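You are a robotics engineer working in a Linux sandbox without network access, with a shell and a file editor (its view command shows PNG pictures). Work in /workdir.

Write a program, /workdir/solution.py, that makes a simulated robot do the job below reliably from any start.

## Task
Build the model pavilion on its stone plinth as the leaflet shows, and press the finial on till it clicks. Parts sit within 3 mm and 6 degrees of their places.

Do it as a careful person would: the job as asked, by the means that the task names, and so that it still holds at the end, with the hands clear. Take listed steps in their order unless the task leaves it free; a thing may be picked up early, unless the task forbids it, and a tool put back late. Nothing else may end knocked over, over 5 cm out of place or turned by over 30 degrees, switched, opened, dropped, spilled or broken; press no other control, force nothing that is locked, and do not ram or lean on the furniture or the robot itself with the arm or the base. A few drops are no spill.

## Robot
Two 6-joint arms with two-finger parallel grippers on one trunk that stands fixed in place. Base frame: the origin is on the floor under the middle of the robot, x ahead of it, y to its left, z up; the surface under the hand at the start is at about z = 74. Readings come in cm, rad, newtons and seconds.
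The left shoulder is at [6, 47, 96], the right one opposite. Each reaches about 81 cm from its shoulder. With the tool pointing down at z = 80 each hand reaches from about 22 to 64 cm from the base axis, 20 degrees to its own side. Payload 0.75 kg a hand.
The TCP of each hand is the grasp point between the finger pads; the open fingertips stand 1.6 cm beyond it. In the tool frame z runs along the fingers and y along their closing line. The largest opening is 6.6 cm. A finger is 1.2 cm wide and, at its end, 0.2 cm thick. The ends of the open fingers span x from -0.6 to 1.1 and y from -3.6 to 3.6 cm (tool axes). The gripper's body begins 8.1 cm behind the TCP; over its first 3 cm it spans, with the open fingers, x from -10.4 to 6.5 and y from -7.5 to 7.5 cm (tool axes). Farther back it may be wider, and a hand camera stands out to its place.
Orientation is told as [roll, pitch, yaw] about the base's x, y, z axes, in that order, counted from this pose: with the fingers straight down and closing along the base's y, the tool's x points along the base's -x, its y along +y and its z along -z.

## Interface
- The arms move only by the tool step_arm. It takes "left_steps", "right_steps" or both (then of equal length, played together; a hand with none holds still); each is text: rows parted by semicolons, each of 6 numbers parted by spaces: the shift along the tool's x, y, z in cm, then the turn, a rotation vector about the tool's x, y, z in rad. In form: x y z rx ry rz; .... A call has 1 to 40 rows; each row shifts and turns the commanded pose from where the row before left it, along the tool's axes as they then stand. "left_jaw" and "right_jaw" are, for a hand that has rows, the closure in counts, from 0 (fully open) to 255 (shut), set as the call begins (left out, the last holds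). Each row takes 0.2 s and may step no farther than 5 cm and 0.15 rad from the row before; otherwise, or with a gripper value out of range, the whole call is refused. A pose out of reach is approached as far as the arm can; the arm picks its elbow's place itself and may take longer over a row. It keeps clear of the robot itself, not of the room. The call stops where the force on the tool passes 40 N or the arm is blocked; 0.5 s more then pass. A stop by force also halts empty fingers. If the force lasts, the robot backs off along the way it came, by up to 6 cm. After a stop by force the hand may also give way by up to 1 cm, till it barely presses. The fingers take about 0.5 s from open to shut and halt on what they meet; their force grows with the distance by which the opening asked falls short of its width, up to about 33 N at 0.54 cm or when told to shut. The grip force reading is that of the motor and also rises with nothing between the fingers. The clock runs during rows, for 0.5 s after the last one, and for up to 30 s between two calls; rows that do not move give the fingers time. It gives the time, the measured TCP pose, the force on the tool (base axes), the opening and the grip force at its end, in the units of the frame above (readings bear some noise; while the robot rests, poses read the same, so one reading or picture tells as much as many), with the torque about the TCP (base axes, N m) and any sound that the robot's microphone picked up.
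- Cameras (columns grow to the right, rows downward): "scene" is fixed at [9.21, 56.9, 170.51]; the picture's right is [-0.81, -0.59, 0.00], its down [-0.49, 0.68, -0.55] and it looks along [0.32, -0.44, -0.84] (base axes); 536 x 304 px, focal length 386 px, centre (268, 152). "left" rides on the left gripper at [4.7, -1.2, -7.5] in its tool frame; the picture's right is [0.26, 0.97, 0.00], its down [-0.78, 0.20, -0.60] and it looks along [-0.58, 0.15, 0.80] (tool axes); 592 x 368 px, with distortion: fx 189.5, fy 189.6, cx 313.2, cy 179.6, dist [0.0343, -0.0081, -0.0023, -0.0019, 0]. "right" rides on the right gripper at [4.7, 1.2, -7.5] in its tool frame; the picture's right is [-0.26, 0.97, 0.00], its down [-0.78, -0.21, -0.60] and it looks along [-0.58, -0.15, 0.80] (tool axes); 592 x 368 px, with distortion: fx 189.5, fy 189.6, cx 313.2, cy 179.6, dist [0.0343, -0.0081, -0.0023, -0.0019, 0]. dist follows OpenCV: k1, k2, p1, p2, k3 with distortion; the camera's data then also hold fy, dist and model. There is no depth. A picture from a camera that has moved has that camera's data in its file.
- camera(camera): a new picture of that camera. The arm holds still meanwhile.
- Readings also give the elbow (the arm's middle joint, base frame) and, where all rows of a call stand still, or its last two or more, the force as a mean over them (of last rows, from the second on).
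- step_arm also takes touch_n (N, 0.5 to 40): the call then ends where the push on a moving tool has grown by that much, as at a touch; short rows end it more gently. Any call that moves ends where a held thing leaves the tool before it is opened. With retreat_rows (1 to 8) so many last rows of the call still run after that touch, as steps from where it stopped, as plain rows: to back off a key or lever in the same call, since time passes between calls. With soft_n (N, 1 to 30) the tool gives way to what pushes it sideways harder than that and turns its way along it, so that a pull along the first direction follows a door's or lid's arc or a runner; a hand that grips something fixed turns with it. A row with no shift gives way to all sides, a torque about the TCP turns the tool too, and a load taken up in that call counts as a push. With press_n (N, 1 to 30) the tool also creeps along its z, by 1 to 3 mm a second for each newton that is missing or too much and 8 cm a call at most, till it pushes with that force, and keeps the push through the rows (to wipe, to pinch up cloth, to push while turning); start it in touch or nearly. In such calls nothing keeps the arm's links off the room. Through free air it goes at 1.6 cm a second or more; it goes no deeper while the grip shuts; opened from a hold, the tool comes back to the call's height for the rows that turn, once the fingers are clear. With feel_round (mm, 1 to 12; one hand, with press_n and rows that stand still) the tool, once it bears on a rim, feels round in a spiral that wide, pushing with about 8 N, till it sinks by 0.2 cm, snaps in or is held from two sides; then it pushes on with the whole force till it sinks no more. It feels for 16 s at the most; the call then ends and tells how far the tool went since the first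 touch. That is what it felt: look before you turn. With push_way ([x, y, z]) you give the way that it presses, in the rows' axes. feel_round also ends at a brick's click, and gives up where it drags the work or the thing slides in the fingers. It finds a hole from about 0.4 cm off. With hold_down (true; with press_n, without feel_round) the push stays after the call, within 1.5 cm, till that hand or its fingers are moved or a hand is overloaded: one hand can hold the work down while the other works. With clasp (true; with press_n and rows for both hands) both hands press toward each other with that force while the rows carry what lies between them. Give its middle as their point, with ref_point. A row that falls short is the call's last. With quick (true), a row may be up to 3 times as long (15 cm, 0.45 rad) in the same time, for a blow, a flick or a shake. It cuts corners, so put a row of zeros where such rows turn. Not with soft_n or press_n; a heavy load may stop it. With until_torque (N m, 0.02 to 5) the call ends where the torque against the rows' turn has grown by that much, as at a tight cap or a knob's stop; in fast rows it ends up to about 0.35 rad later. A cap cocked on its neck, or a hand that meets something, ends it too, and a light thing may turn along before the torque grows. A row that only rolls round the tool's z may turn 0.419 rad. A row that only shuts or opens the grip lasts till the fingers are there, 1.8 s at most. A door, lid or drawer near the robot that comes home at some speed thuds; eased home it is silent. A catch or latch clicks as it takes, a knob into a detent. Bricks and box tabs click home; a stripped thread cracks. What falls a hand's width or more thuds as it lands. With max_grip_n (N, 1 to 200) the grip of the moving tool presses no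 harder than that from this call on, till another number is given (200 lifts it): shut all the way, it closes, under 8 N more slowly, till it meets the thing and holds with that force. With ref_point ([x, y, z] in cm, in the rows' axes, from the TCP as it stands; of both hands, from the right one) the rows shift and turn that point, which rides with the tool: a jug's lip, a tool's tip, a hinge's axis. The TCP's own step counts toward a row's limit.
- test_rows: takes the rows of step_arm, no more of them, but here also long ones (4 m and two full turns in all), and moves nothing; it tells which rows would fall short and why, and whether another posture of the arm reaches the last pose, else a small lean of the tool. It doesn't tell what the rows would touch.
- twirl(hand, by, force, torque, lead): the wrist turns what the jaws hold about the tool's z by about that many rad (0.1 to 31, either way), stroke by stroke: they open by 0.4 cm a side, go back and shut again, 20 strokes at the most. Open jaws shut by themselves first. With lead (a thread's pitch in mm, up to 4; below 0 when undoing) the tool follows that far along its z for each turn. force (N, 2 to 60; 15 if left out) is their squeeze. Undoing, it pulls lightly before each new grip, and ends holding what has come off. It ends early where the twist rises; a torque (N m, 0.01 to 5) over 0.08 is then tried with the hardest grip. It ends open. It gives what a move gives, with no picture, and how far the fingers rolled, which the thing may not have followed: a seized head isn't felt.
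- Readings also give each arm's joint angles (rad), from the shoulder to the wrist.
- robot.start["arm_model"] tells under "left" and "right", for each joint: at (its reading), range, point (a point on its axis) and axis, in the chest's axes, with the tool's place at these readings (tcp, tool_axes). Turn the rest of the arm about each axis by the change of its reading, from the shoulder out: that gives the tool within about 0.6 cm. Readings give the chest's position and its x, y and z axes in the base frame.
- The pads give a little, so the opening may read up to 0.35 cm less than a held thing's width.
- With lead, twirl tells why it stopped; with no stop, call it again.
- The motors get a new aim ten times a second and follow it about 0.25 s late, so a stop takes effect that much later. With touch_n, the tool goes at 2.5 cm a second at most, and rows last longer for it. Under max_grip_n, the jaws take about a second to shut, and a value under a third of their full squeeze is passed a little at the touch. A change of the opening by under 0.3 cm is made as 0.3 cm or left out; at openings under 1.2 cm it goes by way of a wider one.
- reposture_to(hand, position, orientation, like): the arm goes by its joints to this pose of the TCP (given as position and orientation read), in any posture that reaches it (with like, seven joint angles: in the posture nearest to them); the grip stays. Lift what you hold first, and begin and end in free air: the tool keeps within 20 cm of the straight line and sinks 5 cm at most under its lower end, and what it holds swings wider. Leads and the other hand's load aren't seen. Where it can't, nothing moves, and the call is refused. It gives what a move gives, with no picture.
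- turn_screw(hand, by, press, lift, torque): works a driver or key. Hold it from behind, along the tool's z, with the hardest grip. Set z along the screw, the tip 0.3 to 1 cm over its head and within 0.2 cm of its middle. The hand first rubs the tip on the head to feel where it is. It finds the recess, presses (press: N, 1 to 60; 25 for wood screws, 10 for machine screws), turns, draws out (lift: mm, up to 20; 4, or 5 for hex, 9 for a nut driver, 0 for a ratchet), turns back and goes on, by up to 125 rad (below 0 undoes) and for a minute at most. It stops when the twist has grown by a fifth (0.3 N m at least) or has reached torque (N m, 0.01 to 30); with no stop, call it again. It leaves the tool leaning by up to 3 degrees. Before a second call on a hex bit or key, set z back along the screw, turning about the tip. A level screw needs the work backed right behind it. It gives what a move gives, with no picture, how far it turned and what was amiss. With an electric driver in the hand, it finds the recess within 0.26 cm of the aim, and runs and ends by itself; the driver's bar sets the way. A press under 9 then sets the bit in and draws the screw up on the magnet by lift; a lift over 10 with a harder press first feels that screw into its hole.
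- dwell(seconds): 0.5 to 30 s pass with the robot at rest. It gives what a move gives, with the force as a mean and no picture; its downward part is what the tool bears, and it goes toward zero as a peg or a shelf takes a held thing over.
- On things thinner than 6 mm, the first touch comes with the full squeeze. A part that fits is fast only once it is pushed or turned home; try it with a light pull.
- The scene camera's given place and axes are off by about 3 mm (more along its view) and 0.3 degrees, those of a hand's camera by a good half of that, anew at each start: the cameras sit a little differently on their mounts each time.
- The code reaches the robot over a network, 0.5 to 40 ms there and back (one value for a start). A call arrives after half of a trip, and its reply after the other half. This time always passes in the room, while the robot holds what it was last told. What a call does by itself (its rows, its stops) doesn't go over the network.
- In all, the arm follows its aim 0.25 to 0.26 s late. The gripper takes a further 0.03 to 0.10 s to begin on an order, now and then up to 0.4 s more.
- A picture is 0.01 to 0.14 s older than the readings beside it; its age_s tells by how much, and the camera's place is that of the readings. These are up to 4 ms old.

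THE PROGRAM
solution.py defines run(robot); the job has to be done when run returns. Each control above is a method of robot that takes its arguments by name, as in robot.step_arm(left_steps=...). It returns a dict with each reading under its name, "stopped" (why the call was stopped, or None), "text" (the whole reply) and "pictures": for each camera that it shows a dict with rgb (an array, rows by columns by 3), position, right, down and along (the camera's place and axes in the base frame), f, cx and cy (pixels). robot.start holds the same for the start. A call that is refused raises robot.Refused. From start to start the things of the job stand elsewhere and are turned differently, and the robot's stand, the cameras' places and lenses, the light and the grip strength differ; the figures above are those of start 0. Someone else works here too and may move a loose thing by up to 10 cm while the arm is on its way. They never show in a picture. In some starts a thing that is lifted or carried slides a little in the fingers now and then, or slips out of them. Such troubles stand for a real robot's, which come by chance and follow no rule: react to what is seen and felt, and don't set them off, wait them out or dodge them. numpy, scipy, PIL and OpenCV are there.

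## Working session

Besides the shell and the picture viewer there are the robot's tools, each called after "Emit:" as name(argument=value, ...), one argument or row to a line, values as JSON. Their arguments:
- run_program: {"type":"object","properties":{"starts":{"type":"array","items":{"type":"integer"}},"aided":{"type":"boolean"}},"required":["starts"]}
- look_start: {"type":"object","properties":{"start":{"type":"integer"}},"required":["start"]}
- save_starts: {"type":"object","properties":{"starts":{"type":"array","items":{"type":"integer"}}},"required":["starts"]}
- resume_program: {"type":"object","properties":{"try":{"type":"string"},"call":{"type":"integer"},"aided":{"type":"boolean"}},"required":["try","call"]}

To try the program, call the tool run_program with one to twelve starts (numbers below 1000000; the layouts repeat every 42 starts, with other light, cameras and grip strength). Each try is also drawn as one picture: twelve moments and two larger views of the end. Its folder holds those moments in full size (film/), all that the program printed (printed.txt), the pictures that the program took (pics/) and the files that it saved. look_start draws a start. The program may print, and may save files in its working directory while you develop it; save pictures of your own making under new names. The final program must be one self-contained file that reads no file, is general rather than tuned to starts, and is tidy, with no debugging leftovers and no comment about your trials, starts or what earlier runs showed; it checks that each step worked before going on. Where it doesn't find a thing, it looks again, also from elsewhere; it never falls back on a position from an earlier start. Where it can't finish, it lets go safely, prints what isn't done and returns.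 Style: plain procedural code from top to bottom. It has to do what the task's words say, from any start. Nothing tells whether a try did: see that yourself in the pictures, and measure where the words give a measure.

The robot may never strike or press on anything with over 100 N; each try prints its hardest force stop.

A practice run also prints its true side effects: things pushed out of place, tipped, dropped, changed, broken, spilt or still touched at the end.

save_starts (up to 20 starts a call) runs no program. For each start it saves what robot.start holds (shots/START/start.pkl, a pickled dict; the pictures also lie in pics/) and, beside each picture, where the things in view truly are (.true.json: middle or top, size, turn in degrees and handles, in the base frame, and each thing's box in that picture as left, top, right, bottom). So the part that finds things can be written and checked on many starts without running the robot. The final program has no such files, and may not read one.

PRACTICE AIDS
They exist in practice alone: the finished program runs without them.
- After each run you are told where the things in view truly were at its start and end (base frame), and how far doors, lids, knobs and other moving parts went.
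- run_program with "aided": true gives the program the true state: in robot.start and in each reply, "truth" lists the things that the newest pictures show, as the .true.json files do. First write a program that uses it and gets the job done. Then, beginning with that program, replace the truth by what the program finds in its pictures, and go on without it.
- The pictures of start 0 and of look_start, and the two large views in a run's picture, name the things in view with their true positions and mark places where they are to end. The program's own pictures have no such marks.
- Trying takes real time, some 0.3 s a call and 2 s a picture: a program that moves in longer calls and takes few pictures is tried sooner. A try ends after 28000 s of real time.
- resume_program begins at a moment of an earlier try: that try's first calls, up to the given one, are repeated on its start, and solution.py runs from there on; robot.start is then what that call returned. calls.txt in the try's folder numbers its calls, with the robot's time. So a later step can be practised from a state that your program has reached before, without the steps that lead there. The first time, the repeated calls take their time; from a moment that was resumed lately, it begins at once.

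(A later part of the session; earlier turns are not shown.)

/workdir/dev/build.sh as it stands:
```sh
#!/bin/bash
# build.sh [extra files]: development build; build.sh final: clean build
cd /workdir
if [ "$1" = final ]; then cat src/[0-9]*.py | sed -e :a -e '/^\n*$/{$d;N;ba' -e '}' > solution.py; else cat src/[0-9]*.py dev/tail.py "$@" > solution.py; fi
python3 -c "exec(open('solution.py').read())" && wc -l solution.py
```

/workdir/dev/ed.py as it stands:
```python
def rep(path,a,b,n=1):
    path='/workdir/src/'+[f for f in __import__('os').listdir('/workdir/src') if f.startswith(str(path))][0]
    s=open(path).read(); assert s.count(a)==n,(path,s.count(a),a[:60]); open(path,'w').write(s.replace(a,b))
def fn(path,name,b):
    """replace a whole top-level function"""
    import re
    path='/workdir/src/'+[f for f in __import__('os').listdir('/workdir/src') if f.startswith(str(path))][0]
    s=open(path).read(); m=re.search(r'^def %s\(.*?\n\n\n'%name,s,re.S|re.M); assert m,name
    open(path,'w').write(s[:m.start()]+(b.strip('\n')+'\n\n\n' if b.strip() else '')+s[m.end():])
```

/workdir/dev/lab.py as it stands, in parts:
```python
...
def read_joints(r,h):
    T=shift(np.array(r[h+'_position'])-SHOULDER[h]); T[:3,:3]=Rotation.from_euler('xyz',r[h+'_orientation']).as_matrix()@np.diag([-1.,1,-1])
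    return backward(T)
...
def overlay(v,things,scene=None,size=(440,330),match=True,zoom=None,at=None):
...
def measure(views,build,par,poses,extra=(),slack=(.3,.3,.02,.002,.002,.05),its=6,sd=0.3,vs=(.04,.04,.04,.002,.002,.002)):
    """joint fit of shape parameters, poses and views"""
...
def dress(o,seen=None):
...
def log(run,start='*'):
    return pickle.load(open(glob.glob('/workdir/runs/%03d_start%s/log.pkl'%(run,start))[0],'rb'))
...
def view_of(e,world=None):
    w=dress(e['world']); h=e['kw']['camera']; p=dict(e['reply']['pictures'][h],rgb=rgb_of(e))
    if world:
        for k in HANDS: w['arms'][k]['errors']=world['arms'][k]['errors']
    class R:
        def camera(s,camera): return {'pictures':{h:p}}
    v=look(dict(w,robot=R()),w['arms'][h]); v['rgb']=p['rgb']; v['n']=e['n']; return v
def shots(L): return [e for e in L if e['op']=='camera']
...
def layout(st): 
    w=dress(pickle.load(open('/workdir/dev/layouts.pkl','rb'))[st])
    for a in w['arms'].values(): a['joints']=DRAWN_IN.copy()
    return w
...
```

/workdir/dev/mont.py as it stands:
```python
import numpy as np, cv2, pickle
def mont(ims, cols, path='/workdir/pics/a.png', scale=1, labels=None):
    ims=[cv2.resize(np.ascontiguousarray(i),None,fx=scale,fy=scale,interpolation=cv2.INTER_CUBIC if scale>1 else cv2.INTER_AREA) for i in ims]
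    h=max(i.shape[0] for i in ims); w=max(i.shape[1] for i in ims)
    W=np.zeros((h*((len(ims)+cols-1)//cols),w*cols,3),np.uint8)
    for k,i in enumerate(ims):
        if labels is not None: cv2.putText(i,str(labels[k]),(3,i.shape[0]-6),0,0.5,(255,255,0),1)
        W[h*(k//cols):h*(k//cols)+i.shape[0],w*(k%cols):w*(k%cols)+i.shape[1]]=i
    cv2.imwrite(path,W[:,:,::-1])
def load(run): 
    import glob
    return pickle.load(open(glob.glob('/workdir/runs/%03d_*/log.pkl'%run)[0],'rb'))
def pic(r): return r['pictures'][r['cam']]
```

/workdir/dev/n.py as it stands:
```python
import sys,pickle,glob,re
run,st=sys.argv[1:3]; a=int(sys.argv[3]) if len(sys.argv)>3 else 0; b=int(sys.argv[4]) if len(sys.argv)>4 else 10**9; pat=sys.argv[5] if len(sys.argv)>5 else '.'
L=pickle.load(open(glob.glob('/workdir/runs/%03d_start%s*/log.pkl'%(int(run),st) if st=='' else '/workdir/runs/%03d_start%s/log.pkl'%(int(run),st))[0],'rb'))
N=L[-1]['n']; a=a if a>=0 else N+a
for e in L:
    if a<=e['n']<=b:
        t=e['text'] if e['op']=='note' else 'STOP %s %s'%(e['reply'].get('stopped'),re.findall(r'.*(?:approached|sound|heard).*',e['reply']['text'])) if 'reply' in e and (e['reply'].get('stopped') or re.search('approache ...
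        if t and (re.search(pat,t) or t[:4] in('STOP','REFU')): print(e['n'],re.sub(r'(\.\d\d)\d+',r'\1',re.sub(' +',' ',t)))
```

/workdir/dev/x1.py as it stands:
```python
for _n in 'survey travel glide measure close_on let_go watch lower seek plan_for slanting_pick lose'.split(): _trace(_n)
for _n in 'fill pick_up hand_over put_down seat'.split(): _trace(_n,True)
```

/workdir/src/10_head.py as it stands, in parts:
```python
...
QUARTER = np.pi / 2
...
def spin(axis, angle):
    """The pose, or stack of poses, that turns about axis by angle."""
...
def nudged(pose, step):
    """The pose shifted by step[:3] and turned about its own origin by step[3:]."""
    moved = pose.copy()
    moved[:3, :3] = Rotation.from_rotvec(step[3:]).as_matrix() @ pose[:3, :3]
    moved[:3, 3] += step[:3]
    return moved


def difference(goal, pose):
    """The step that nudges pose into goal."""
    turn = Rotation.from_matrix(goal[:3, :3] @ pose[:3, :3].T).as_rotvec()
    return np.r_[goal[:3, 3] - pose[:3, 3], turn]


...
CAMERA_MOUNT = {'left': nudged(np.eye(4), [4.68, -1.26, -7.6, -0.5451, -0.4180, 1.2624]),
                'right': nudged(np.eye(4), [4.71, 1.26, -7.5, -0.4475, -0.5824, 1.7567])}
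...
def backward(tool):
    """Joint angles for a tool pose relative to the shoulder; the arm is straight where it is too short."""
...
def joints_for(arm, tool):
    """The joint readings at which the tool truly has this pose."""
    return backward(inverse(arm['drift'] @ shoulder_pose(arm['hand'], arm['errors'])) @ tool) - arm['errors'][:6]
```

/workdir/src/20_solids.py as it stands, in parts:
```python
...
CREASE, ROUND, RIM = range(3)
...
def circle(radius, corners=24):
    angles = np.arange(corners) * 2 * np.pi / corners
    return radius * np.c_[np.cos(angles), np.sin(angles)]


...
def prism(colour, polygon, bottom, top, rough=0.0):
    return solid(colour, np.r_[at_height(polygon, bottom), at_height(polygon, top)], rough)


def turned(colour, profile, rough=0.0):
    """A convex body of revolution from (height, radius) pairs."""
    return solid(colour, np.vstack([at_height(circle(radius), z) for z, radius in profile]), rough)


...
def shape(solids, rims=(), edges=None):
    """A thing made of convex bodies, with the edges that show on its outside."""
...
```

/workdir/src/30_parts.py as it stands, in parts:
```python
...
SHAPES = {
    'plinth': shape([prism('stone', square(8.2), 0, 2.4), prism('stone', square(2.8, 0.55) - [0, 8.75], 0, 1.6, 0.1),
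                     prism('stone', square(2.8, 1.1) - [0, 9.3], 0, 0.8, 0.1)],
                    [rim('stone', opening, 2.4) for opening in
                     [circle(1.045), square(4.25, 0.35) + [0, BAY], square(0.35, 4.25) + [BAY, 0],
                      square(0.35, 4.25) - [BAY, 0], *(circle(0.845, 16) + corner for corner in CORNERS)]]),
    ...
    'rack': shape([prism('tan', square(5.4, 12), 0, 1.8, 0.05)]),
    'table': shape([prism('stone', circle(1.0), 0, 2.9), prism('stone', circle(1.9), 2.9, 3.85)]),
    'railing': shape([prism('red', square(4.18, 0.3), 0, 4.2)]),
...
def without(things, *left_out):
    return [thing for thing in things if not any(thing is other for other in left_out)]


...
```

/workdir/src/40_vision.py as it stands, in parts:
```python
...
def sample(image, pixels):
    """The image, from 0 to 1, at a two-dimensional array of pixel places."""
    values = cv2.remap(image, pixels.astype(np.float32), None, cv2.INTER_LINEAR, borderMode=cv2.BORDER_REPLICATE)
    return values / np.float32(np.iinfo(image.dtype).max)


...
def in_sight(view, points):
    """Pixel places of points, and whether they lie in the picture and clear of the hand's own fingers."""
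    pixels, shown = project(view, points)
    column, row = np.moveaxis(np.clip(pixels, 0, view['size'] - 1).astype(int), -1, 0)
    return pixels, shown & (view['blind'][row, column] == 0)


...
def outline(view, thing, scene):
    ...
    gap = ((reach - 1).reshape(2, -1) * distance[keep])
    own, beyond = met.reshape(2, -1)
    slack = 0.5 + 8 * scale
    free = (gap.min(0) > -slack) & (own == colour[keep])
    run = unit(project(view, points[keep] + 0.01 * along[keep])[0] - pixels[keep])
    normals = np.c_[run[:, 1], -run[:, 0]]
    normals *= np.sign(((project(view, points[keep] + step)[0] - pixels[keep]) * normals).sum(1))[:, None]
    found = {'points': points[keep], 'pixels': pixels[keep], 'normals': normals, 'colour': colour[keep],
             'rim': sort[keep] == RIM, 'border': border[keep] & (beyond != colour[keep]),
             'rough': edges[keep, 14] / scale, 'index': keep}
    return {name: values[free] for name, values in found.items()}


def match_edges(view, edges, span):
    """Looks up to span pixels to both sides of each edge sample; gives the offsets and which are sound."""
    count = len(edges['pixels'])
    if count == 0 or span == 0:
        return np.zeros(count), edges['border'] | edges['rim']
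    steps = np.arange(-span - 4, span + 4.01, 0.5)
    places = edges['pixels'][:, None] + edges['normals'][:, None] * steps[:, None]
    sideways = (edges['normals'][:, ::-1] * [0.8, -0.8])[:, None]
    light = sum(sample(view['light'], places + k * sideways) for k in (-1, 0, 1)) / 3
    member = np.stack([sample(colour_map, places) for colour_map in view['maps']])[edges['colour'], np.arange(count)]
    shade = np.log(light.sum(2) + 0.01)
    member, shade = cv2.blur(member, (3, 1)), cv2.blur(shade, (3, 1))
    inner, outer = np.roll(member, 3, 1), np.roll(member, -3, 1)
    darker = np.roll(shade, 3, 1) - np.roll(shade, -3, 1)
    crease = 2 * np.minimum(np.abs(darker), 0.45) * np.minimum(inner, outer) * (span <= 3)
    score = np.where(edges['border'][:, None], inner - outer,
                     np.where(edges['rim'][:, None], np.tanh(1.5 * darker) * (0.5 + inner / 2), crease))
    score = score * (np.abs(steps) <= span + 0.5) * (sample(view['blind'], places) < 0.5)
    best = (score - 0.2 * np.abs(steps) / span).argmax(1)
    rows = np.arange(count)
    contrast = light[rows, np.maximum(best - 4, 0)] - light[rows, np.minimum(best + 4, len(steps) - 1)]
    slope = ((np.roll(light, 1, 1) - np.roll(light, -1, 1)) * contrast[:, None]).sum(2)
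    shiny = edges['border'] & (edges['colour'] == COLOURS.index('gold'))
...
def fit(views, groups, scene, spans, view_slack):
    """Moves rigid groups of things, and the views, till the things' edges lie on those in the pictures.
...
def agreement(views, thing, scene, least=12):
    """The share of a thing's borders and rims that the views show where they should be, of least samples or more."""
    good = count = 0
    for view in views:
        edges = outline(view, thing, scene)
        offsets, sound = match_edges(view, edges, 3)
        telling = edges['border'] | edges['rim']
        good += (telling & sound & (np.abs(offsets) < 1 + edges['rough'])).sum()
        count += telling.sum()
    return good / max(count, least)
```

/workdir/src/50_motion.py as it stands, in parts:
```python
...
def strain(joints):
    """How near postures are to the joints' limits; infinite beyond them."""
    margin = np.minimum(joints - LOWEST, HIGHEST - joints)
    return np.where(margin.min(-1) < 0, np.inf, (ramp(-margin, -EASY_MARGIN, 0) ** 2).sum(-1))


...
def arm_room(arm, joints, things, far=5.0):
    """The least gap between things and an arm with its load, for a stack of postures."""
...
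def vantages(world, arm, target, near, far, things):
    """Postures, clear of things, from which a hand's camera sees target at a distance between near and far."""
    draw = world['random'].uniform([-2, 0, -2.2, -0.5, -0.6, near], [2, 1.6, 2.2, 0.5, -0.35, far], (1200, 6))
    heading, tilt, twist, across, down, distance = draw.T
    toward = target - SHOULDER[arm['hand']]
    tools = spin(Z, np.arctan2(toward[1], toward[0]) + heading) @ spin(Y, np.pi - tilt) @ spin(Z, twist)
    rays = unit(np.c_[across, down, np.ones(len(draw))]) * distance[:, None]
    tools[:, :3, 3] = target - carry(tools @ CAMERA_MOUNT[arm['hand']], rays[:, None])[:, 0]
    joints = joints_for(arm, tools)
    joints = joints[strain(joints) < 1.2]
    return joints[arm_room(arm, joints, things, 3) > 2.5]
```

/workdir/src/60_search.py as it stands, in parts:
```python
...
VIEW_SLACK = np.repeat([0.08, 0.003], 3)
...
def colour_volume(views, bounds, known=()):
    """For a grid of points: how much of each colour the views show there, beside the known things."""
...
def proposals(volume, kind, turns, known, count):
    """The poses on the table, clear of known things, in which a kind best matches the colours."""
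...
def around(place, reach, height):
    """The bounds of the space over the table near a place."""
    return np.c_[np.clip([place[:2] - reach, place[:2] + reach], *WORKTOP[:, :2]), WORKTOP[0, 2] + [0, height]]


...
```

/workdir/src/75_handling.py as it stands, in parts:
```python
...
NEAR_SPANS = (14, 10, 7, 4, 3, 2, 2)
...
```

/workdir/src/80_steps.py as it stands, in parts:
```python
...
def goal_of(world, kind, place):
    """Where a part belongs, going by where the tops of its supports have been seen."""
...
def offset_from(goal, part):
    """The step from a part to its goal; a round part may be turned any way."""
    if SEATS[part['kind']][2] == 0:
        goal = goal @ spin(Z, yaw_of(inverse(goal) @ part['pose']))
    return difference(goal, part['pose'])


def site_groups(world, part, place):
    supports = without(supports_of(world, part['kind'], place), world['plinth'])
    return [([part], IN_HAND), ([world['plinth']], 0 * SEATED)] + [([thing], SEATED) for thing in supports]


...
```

View /workdir/pics/a.png

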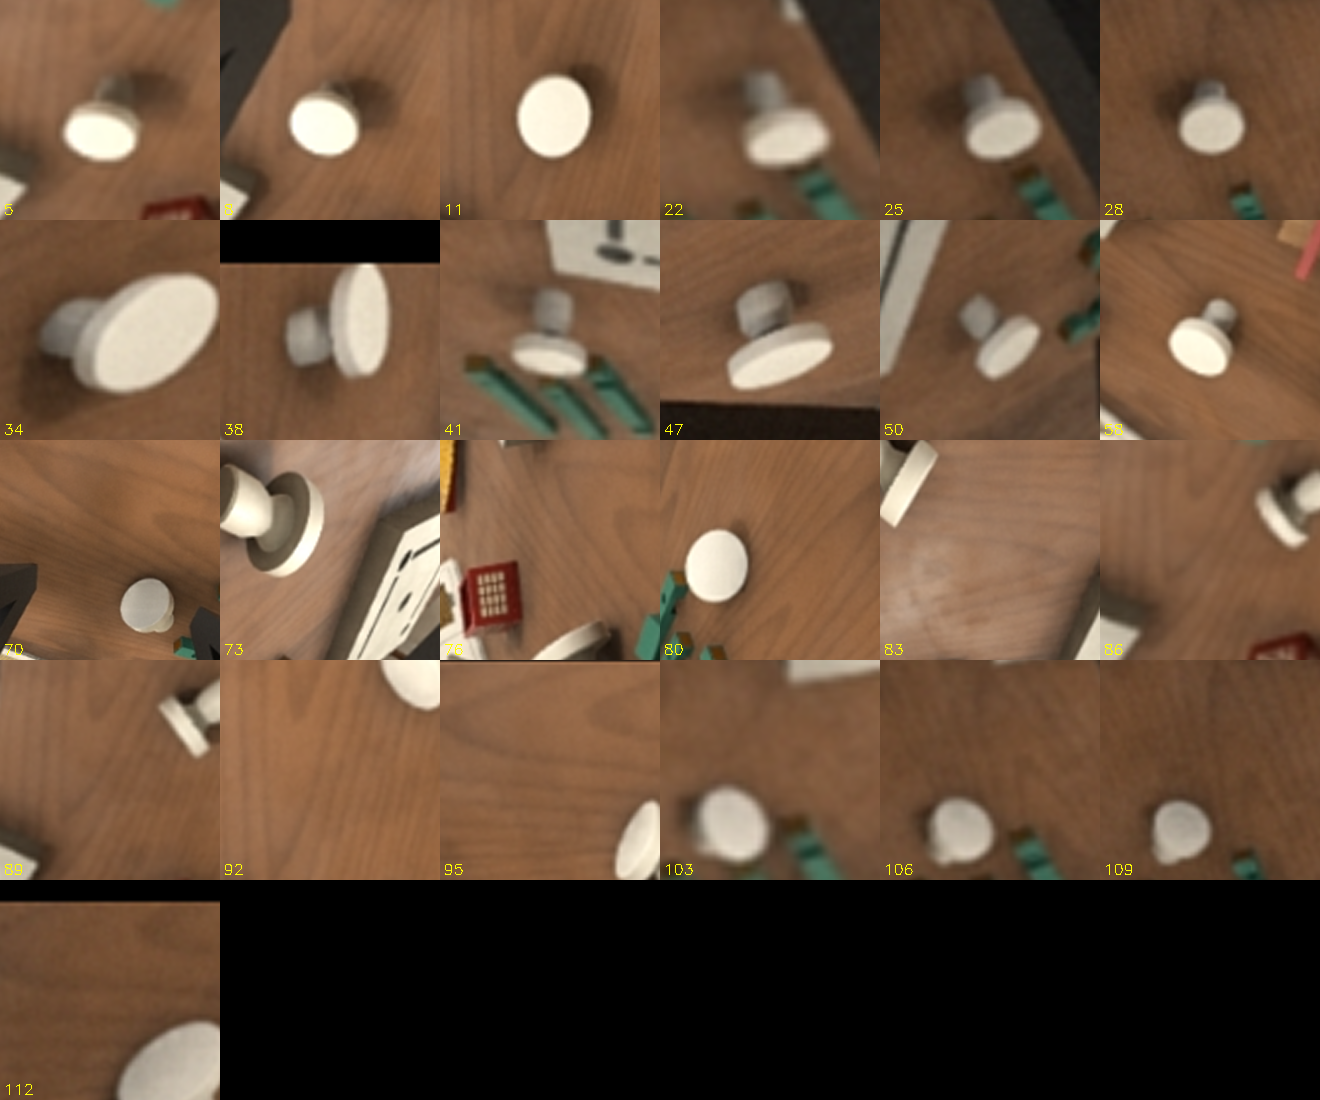

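```bash
cd /workdir && cat > dev/t.py <<'E'
exec(open('/workdir/dev/lab.py').read())
L=log(20,37)
print([k for k in shots(L)[3]['reply']], [k for k in shots(L)[3]['reply']['pictures']['left']])
w=dress([e for e in L if e['op']=='snap'][0]['state'][0]); t=[x for x in w['things'] if x['kind']=='table'][0]
prev=None
for e in L:
    if 'cmd' in e:
        if e['op']=='step_arm' and 50<e['n']<71:
            h='left' if 'left_steps' in e['kw'] else 'right'; c=prev[h]; P=[]
            for r in e['kw'][h+'_steps'].split(';'):
                c=c@nudged(np.eye(4),np.array(r.split(),float)); P.append(c)
            J=backward(np.array(P)); a=w['arms'][h]
            print(e['n'],h,len(J),arm_room(a,J,[t],30).min().round(1),e['reply']['time_s'],e['reply']['stopped'], J[-1],read_joints(e['reply'],h))
        elif e['op']=='reposture_to' and 50<e['n']<71: print(e['n'],'rep',e['reply']['time_s'],e['reply']['left_joint angles'])
        prev=e['cmd']
E
python3 dev/t.py | cut -c1-600; sed -n 56,72p runs/020_start37/calls.txt | cut -c1-150; ls runs/020_start37/film runs/020_start37/pics | head -30
```

```text
['stopped', 'text', 'taken', 'truth', 'pictures'] ['position', 'right', 'down', 'along', 'f', 'cx', 'cy', 'fy', 'dist', 'model', 'age_s', 'rgb']
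51 rep 94.8 [-0.003, -0.353, 0.0, 1.754, 0.002, 1.452, -0.005]
52 right 21 30.0 99.5 None [-0.004 -0.368  1.738  0.003  1.453 -0.006] [ 0.    -0.355  1.756  0.002  1.456  0.   ]
53 rep 100.6 [-0.003, -0.353, 0.0, 1.754, 0.002, 1.452, -0.005]
54 left 23 18.2 105.7 None [-0.709  0.819  0.748 -0.738  1.541 -2.705] [-0.703  0.831  0.76  -0.732  1.542 -2.697]
56 rep 106.8 [0.703, 0.831, 0.0, 0.761, 0.731, 1.538, 2.695]
57 left 21 18.5 111.5 None [-1.201 -0.011  2.094  0.037  0.655 -1.402] [-1.197  0.008  2.098  0.034  0.66  -1.407]
59 rep 112.5 [1.197, 0.007, 0.0, 2.1, -0.033, 0.66, 1.401]
60 left 22 23.4 117.5 None [-1.679  0.832  0.832  0.804  1.601  0.063] [-1.674  0.834  0.861  0.793  1.592  0.055]
62 rep 118.6 [1.674, 0.838, 0.0, 0.853, -0.794, 1.595, -0.058]
63 left 33 20.3 125.7 None [-1.044  0.081  2.445 -2.56   0.563  1.705] [-1.049  0.082  2.446 -2.556  0.557  1.704]
65 rep 126.8 [1.049, 0.082, 0.0, 2.445, 2.552, 0.557, -1.703]
66 left 30 14.5 133.4 None [-0.901  0.642  1.021 -0.135  1.506  2.65 ] [-0.904  0.652  1.034 -0.134  1.509  2.647]
68 rep 159.4 [0.904, 0.653, 0.0, 1.033, 0.134, 1.508, -2.648]
69 left 34 5.4 166.8 None [-0.925  0.572  1.515  0.429  0.919 -1.394] [-0.92   0.608  1.513  0.425  0.923 -1.39 ]
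56 106.8 s reposture_to
57 111.5 s step_arm
58 111.6 s camera
59 112.5 s reposture_to
60 117.5 s step_arm
61 117.5 s camera
62 118.6 s reposture_to
63 125.7 s step_arm
64 125.8 s camera
65 126.8 s reposture_to
66 133.4 s step_arm
67 133.4 s camera
68 159.4 s reposture_to
69 166.8 s step_arm
70 166.8 s camera
71 168.0 s reposture_to
72 174.1 s step_arm
runs/020_start37/film:
00_0s.png
01_17s.png
02_29s.png
03_47s.png
04_75s.png
05_89s.png
06_107s.png
07_119s.png
08_159s.png
09_193s.png
10_217s.png
11_245s.png

runs/020_start37/pics:
000_left.json
000_left.png
000_right.json
000_right.png
000_scene.json
000_scene.png
006_left.json
006_left.png
010_left.json
010_left.png
014_left.json
014_left.png
017_left.json
017_left.png
021_left.json
```

```bash
cd /workdir && cat > dev/t.py <<'E'
exec(open('/workdir/dev/lab.py').read())
L=log(20,37)
w=dress([e for e in L if e['op']=='snap'][0]['state'][0]); t=[x for x in w['things'] if x['kind']=='table'][0]
V=[view_of(e,w) for e in shots(L) if e['n'] in(70,73,76,80,83,86,89,92,95)]
def build(r0,c,z1,r2,z2,r3,z3,R,H):
    return shape([turned('stone',[(0,r0-c),(0.1,r0),(z1,r0),(z2,r2)]),turned('stone',[(z2,r2),(z3,r3)]),prism('stone',circle(R),z3,H)])
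par=dict(r0=1.,c=.08,z1=1.6,r2=.75,z2=2.3,r3=1.1,z3=3.,R=1.9,H=3.8)
SHAPES['table']=build(**par)
vol=colour_volume(V,around(t['pose'][:3,3],14,8),without(w['things'],t))
P=proposals(vol,'table',[spin(X,QUARTER-0.29)],without(w['things'],t),3); print([p[:3,3] for p in P])
th=measure(V,build,par,[P[0]],slack=(.5,.5,.3,.1,.1,.1),its=8,vs=(.15,.15,.15,.01,.01,.01))
print(th[0]['pose'])
ims=[overlay(v,th,size=(260,260)) for v in V]
V=[view_of(e,w) for e in shots(L) if e['n'] in(5,8,11,34,38,41,47,50,58)]
th=measure(V,build,par,[t['pose']],its=8)
ims+=[overlay(v,th,size=(260,260)) for v in V[3:]]
mont(ims,5)
E
python3 dev/t.py | cut -c1-600
```

```text
[array([49.299, 17.156, 74.963]), array([45.601, 12.792, 74.963]), array([48.389, 19.4  , 74.963])]
r0=0.997(0.008), c=0.567(0.137), z1=1.291(0.055), r2=0.696(0.018), z2=2.200(0.034), r3=1.542(0.036), z3=3.047(0.016), R=1.857(0.009), H=3.856(0.018) med px 0.15 agree [0.82] [49.503 17.11  74.72 ]
[[ 0.778  0.241 -0.58  49.503]
 [-0.627  0.244 -0.739 17.11 ]
 [-0.037  0.939  0.341 74.72 ]
 [ 0.     0.     0.     1.   ]]
r0=0.863(0.016), c=0.189(0.091), z1=1.600(0.300), r2=1.307(0.026), z2=2.599(0.066), r3=1.848(0.063), z3=3.036(0.023), R=1.869(0.005), H=3.840(0.022) med px 0.16 agree [0.81] [44.353 10.558 73.995]
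```

View /workdir/pics/a.png

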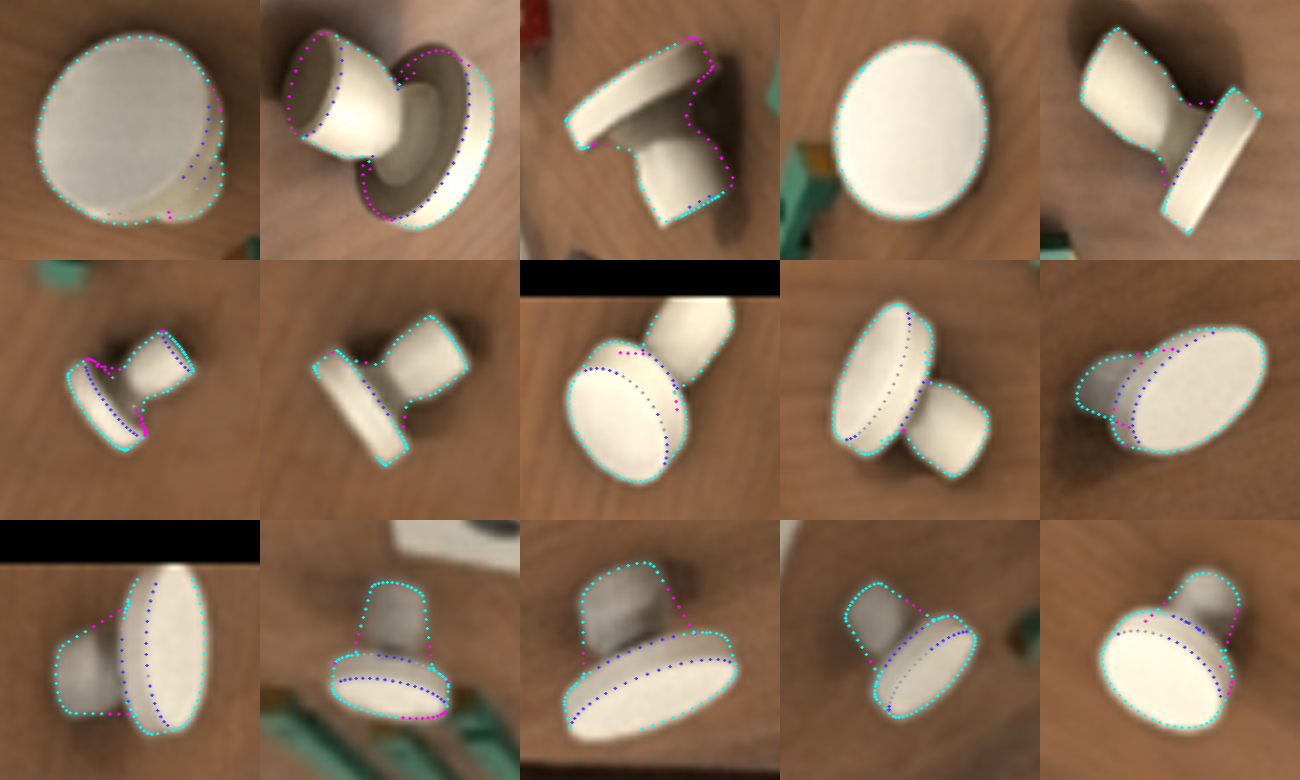

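```bash
cd /workdir/dev && cat > t.py <<'E'
from ed import *
rep(30,"""    'table': shape([prism('stone', circle(1.0), 0, 2.9), prism('stone', circle(1.9), 2.9, 3.85)]),""",
"""    'table': shape([turned('stone', [(0, 0.92), (0.1, 1.0), (1.35, 1.0), (2.25, 0.7)]),
                    turned('stone', [(2.25, 0.7), (3.05, 1.25)], 0.1), prism('stone', circle(1.88), 3.05, 3.85)]),""")
rep(40,"""'rim': sort[keep] == RIM, 'border': border[keep] & (beyond != colour[keep]),""",
"""'rim': sort[keep] == RIM, 'border': border[keep] & (beyond != colour[keep]),
             'faint': border[keep] & (beyond == colour[keep]) & (gap[1] > 0.3),""")
rep(40,"""* np.minimum(inner, outer) * (span <= 3)""","""* np.minimum(inner, outer) * (edges['faint'][:, None] | (span <= 3))""")
rep(40,"""        return np.zeros(count), edges['border'] | edges['rim']""","""        return np.zeros(count), edges['border'] | edges['rim'] | edges['faint']""")
rep(40,"""telling = edges['border'] | edges['rim']""","""telling = edges['border'] + edges['rim'] + 0.3 * edges['faint']""")
rep(40,"""good += (telling & sound & (np.abs(offsets) < 1 + edges['rough'])).sum()""","""good += telling @ (sound & (np.abs(offsets) < 1 + edges['rough']))""")
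E
python3 t.py; cat >> lab.py <<'E'
def replay(L,n,spans=NEAR_SPANS,place=None,show=True):
    """the two-view site measurement whose first picture is call n"""
    S=[e for e in shots(L) if e['n']>=n][:2]; w=dress(pickle.loads(pickle.dumps(S[1]['world'])))
    V=[view_of(dict(e,world=w)) for e in S]; part=w['arms'][V[0]['hand']]['held']
    place=[e for e in L if e['op']=='snap' and e['name']=='seat' and e['n']<=n][-1]['state'][1][1]
    g=site_groups(w,part,place); p0=part['pose']; v0=[v['pose'] for v in V]
    fit(V,g,w['things'],spans,4*VIEW_SLACK)
    print(n,'part',difference(part['pose'],p0)*MM,'views',[difference(v['pose'],a)*MM for v,a in zip(V,v0)],[[round(float(agreement([v],t[0],w['things'])),2) for v in V] for t,_ in g],'miss',offset_from(goal_of(w,part['kind'],place),part)*MM)
    return w,V,part,g
MM=np.array([10,10,10,1000,1000,1000])
E
cat > t.py <<'E'
exec(open('/workdir/dev/lab.py').read())
np.set_printoptions(precision=1)
ims=[]
for st,n in((14,83),(5,81)):
    w,V,part,g=replay(log(20,st),n)
    ims+=[overlay(v,[t[0] for t,_ in g],w['things'],(330,330),at=part['pose'][:3,3]+np.array([[0,0,4.5],[2,2,-3],[-2,-2,-3]])) for v in V]
mont(ims,4)
E
python3 t.py
```

```text
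83 part [  0.2   2.8  -0.5   3.2  -8.6 -15.7] views [array([-0.3, -0.4,  0.1,  2.5, -1.9,  2.1]), array([-0.7,  0.7,  1. , -4.7, -5. , -0.4])] [[0.32, 0.82], [0.88, 0.97]] miss [ -0.9  -0.3 -26.1   3.1  14.9   0. ]
81 part [  0.6   2.2   0.8 -33.7  21.7  24.5] views [array([ 0. ,  0.2, -0. , -0.6, -0.7,  0.2]), array([ 0. ,  0.1,  0.2, -2.2, -1.4, -0.9])] [[0.58, 0.53], [0.94, 0.48]] miss [ -2.4  -1.6 -26.6  31.5 -21.9   0.3]
```

View /workdir/pics/a.png

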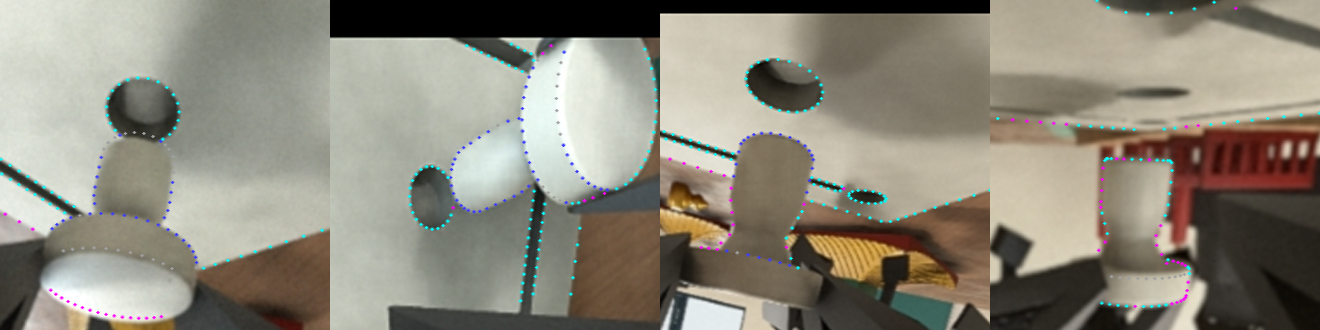

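```bash
cd /workdir/dev && cat > t.py <<'E'
from ed import *
rep(50,"""    joints = joints_for(arm, tools)
    joints = joints[strain(joints) < 1.2]
""","""    joints = joints_for(arm, tools[(tools @ CAMERA_MOUNT[arm['hand']])[:, 2, 3] - target[2] > 0.35 * distance])
    joints = joints[strain(joints) < 1.2]
""")
E
python3 t.py; ./build.sh dev/x1.py
```

```text
1579 solution.py
```

Emit:
run_program(
  starts=[14,5,6],
  aided=true,
)

```text
start 14: the program ran to its end; ended at 170 s after 78 calls; force stops 0; side effects: none; picture: runs/021_start14/film.png
truly, at the start (base frame, cm): stone plinth middle [39.3, -9.1, 75.2], turned 55.0 degrees; pavilion column middle [32.5, 28.8, 80.2], turned -86.0 degrees; pavilion column middle [32.9, 23.2, 80.2], turned -86.0 degrees; pavilion column middle [26.9, 28.4, 80.2], turned -86.0 degrees; pavilion column middle [27.3, 22.8, 80.2], turned -86.0 degrees; pavilion railing middle [30.5, 17.8, 77.1], turned 4.0 degrees; pavilion railing middle [30.8, 13.3, 77.1], turned 4.0 degrees; pavilion railing middle [31.2, 8.8, 77.1], turned 4.0 degrees; model table middle [61.7, 19.3, 75.9], turned 143.0 degrees; pavilion beam middle [36.2, 38.4, 74.7], turned -43.0 degrees; pavilion beam middle [39.9, 13.7, 74.7], turned -96.0 degrees; pavilion beam middle [46.4, 22.1, 74.7], turned -108.0 degrees; pavilion beam middle [55.6, 19.7, 74.7], turned -84.0 degrees; large pavilion roof middle [44.9, -33.4, 76.6], turned -88.0 degrees; pavilion lantern middle [22.8, -44.3, 75.9], turned 4.0 degrees; small pavilion roof middle [24.5, -34.1, 76.7], turned -79.0 degrees
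truly, at the end (base frame, cm): 
RuntimeError() (1454, 'fill')
calls 78 pictures 21 cpu 42 real 172

start 5: the program ran to its end; ended at 247 s after 116 calls; force stops 0; side effects: none; picture: runs/021_start5/film.png
truly, at the start (base frame, cm): 
truly, at the end (base frame, cm): 
left: 16
calls 116 pictures 35 cpu 50 real 230

start 6: the program ran to its end; ended at 190 s after 86 calls; force stops 0; side effects: pv table is still touched; picture: runs/021_start6/film.png
truly, at the start (base frame, cm): 
truly, at the end (base frame, cm): 
TypeError('The numpy boolean negative, the `-` operator, is not supported, use the `~` operator or the logical_not function instead.') (1366, 'lower')
calls 86 pictures 23 cpu 40 real 188
```

```bash
cd /workdir && for s in 14 5; do python3 dev/n.py 21 $s 66 80 | cut -c1-170; echo; done; python3 dev/show.py 21:14 big full 70 21:5 pre 70
```

```text
66 travel[64] left [-0.8 0.92 0.53 -0.14 1.73 2.59] 6.60 -> True 0.3s
67 survey[0] -> True 40.2s
67 plan_for[67] [1] -> plan(0.27 left table@[61.3 19.5 74. ]) 0.3s
69 travel[67] left [-0.26 0.73 1.38 -0.78 0.71 1.36] 6.60 -> True 0.3s
70 measure[69] -> [0.76] 0.1s
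72 glide[70] left 0.30 5.40 -> True 0.0s
73 glide[72] left 0.17 -> True 0.0s
74 close_on[70] left table@[61.3 19.5 74. ] 5.40 -> True 0.0s
75 glide[74] left -> True 0.0s
76 glide[75] left -> True 0.0s
76 pick_up[67] plan(0.27 left table@[61.2 19.5 77. ]) -> True 0.5s
76  move_on 0.28 inf inf
78 STOP stopped in row 6 (left hand): the held thing left the tool; the commanded pose is now the measured one []
78 lose[78] table@[61.2 19.5 77. ] -> None 0.0s
78 travel[76] left [-0.92 0.87 1.12 -0.63 0.71 1.08] -> False 0.4s
78 seat[76] left -> False 0.4s
78 fill:1454 < g:1563 < build:1495 < run:1504 < run:1573 RuntimeError()

66 travel[64] left [-0.72 -0.06 2.63 -2.56 0.61 1.73] 6.60 -> True 0.3s
67 survey[0] -> True 37.6s
67 plan_for[67] [1] -> plan(0.82 left table@[72.7 28.9 74. ]) 0.2s
69 travel[67] left [-0.08 0.89 1.52 -2.15 0.63 2.41] 6.60 -> True 0.4s
70 measure[69] -> [0.08] 0.1s
70 lose[70] table@[72.1 28.4 74. ] -> None 0.0s
70 pick_up[67] plan(0.82 left table@[72.1 28.4 74. ]) -> False 0.4s
72 travel[70] left [ 0.13 0.81 1.18 -1.22 1.04 -2.76] 6.60 -> True 0.5s
76 travel[73] left [-0.62 0.7 1.92 2.07 1.07 -1.67] 6.60 -> True 0.4s
80 travel[77] left [-0.41 0.63 2.07 2.84 0.77 2.36] 6.60 -> True 0.4s
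```

View /workdir/pics/a.png

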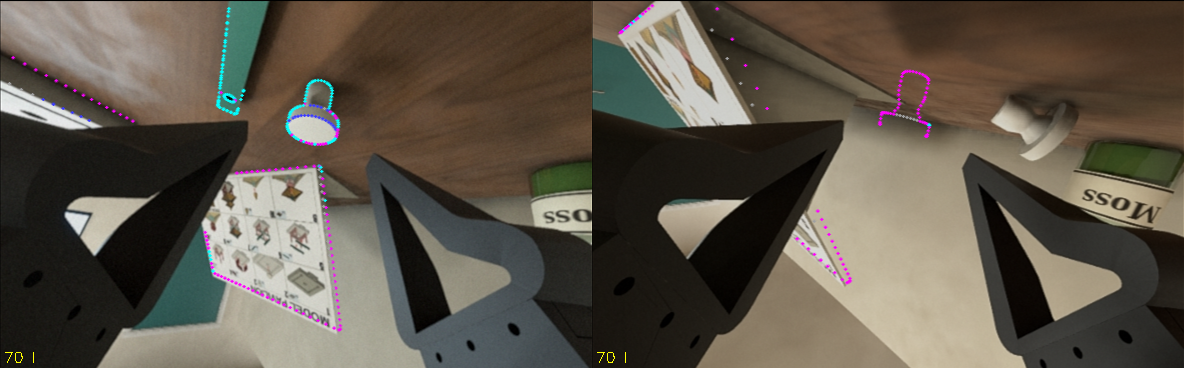

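```bash
cd /workdir && cat > dev/t.py <<'E'
exec(open('/workdir/dev/lab.py').read())
for r,s in((21,14),(20,14),(21,6)):
  L=log(r,s)
  for e in L:
    if e['op'] in('step_arm','reposture_to') and 72<e['n']<82: print(e['n'],e['op'][:4],e['reply']['time_s'],e['reply']['left_width'],e['reply']['left_grasp_force'],e['reply']['left_position'],e['reply']['left_ft_force'])
print([e for e in log(21,14) if e['op']=='step_arm'][-1]['reply']['text'][:1200])
E
python3 dev/t.py; ls runs/021_start14/film
```

```text
73 step 161.8 5.41 0.1 [61.74, 19.83, 78.44] [-8.9, 3.4, 2.1]
74 step 163.7 3.64 32.2 [61.75, 19.74, 78.42] [-9.3, 3.4, 3.0]
75 step 164.7 3.64 32.3 [61.54, 19.74, 78.58] [11.0, -3.9, -6.0]
76 step 166.4 3.64 32.1 [61.62, 19.74, 81.41] [9.3, -2.7, -5.0]
77 repo 167.6 3.64 31.7 [61.62, 19.74, 81.41] [6.6, -2.3, -3.4]
78 step 169.8 0.0 23.0 [54.07, 7.42, 83.01] [-0.9, -0.6, 0.2]
73 step 162.4 5.41 0.0 [61.11, 19.09, 78.12] [-9.3, 5.3, 3.8]
74 step 163.3 5.41 0.1 [61.34, 18.98, 78.46] [-9.1, 6.5, 3.0]
75 step 165.2 3.64 32.0 [61.35, 18.98, 78.47] [-7.4, 4.6, 1.5]
76 step 166.2 3.64 32.2 [61.34, 19.04, 78.62] [10.2, -6.8, -5.6]
77 step 167.9 3.64 32.1 [60.99, 19.26, 81.03] [8.4, -5.8, -5.0]
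78 repo 169.1 3.64 32.3 [60.98, 19.25, 81.02] [8.1, -7.2, -4.7]
79 step 174.4 3.62 31.7 [38.35, -8.01, 82.86] [-7.4, 9.6, 1.1]
80 step 175.4 3.62 31.7 [38.57, -8.64, 82.68] [-5.5, 6.1, 1.4]
81 repo 177.3 3.62 32.3 [38.57, -8.64, 82.68] [-4.4, 6.7, 1.8]
73 step 167.3 5.4 0.1 [51.09, 13.66, 80.78] [1.0, -0.7, -3.7]
74 step 169.1 5.4 0.1 [51.27, 12.53, 79.06] [-9.1, 5.9, 1.9]
75 step 170.0 5.4 0.0 [51.19, 12.66, 78.47] [1.8, -0.2, 2.3]
76 step 171.9 3.64 27.7 [51.17, 12.67, 78.44] [-2.4, 1.1, 3.6]
77 step 172.9 3.64 28.3 [50.95, 12.82, 78.63] [6.4, -3.2, -4.6]
78 step 174.6 3.64 27.6 [51.03, 12.78, 81.28] [0.4, 0.5, -4.5]
79 repo 175.8 3.64 27.9 [51.09, 12.73, 81.37] [-1.3, 0.9, -4.4]
80 step 181.5 3.64 28.1 [34.14, 4.35, 82.96] [-2.3, 6.5, 1.5]
81 step 182.7 3.64 27.8 [33.94, 3.9, 82.24] [-3.9, 8.2, 1.5]
time_s: 169.8
left_position: [54.07, 7.42, 83.01]
left_orientation: [0.023, -0.662, -1.313]
left_ft_force: [-0.9, -0.6, 0.2]
left_torque: [0.07, 0.01, 0.0]
left_width: 0.0
left_grasp_force: 23.0
left_joint angles: [0.559, 0.806, 0.0, 1.236, 0.686, 0.691, -1.196]
left_elbow: [27.9, 33.29, 112.39]
right_position: [36.4, -46.93, 112.15]
right_orientation: [0.0, -0.29, 0.003]
right_ft_force: [-2.1, 0.0, -0.6]
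right_torque: [-0.01, -0.05, 0.02]
right_width: 6.6
right_grasp_force: 0.0
right_joint angles: [0.003, -0.356, 0.0, 1.756, 0.0, 1.452, -0.002]
right_elbow: [1.09, -47.0, 126.19]
left joints allow a turn about the tool's z of: [1.745, -4.189]
chest position: [-0.01, -0.0, 95.99]
chest axes: [[1.0, 0.0, 0.0], [0.0, 1.0, 0.0], [0.0, 0.0, 1.0]]
stopped in row 6 (left hand): the held thing left the tool; the commanded pose is now the measured one
00_0s.png
01_11s.png
02_23s.png
03_34s.png
04_46s.png
05_66s.png
06_78s.png
07_91s.png
08_102s.png
09_118s.png
10_152s.png
11_170s.png
```

View /workdir/runs/021_start14/film.png

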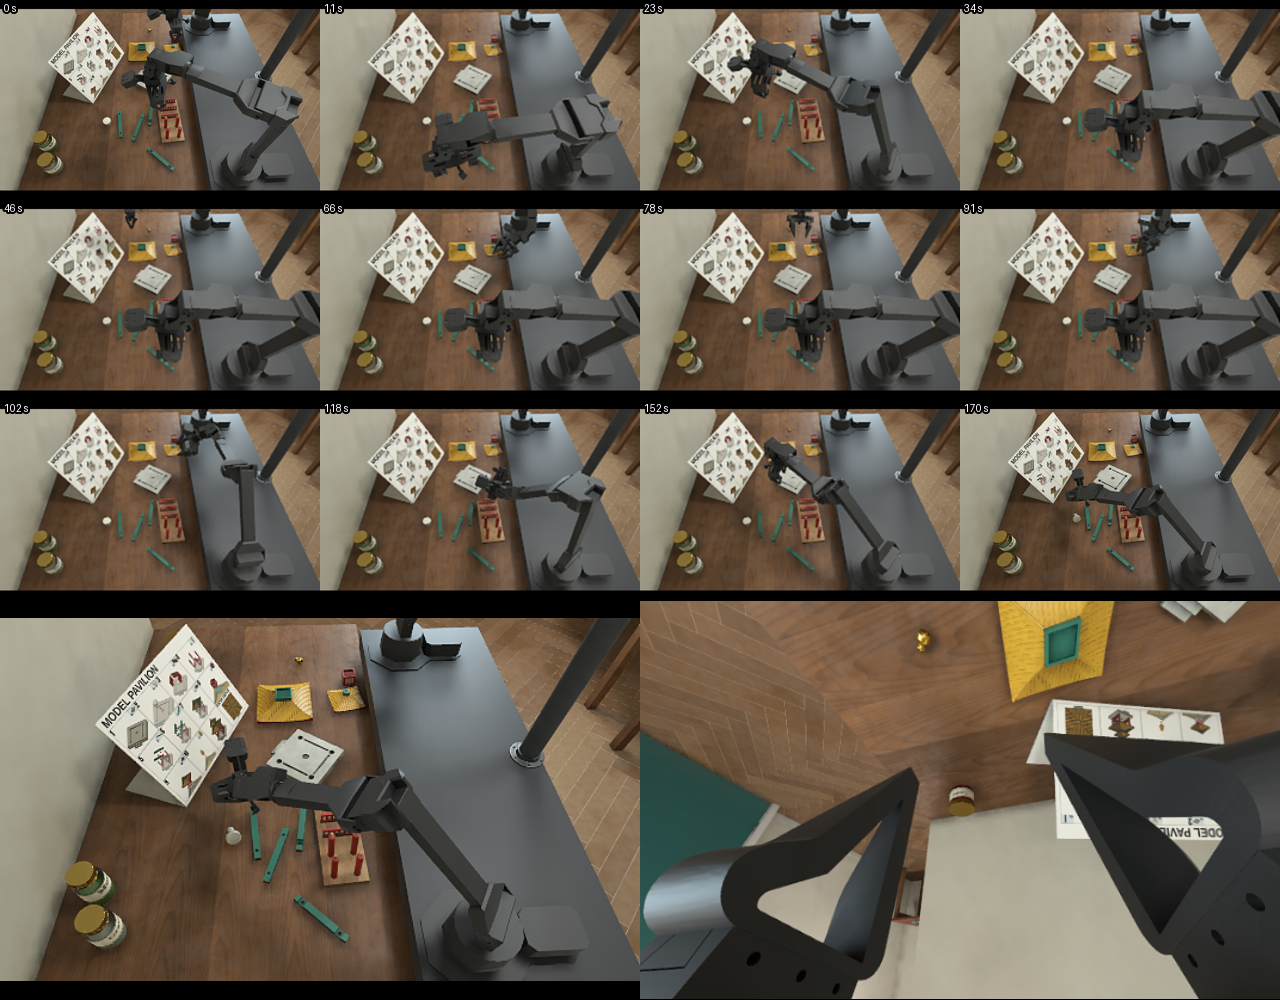

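```bash
cd /workdir && cat > dev/t.py <<'E'
exec(open('/workdir/dev/lab.py').read())
ims=[];lab=[]
for st in (5,0,1,2,7,9,13,18,20,24,26,33):
    f=sorted(glob.glob('/workdir/runs/01[4-9]_start%d/log.pkl'%st))[-1]; L=pickle.load(open(f,'rb')); w=layout(st)
    xs,ys=np.meshgrid(np.arange(100,5,-0.4),np.arange(80,-80,-0.4),indexing='ij'); P=np.stack([xs,ys,xs*0+75],-1)
    S=[]
    for e in shots(L)[:10]:
        v=view_of(e,w); p,ok=in_sight(v,P); s=sample(v['rgb'],p); s[~ok]=np.nan; S.append(s)
    im=np.uint8(255*np.nan_to_num(np.nanmedian(S,0)))
    for x in (60,70,80): cv2.line(im,(0,int((100-x)/.4)),(400,int((100-x)/.4)),(0,255,255),1)
    ims.append(im);lab.append(str(st))
mont(ims,3,labels=lab)
E
python3 dev/t.py 2>&1 | tail -3
```

```text
>  - img is not a numpy array, neither a scalar
>  - Expected Ptr<cv::UMat> for argument 'img'
```

View /workdir/pics/a.png

```text
The path /workdir/pics/a.png does not exist. Please provide a valid path.
```

```bash
cd /workdir && sed -i 's|im=np.uint8(255\*np.nan_to_num(np.nanmedian(S,0)))|im=np.ascontiguousarray(np.uint8(255*np.nan_to_num(np.nanmedian(S,0))))|; s|01\[4-9\]|01[4-8]|' dev/t.py && python3 dev/t.py 2>&1 | tail -3
```

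```text
  im=np.ascontiguousarray(np.uint8(255*np.nan_to_num(np.nanmedian(S,0))))
numpy/lib/_nanfunctions_impl.py:1214: RuntimeWarning: Mean of empty slice
  return np.nanmean(a, axis, out=out, keepdims=keepdims)
```

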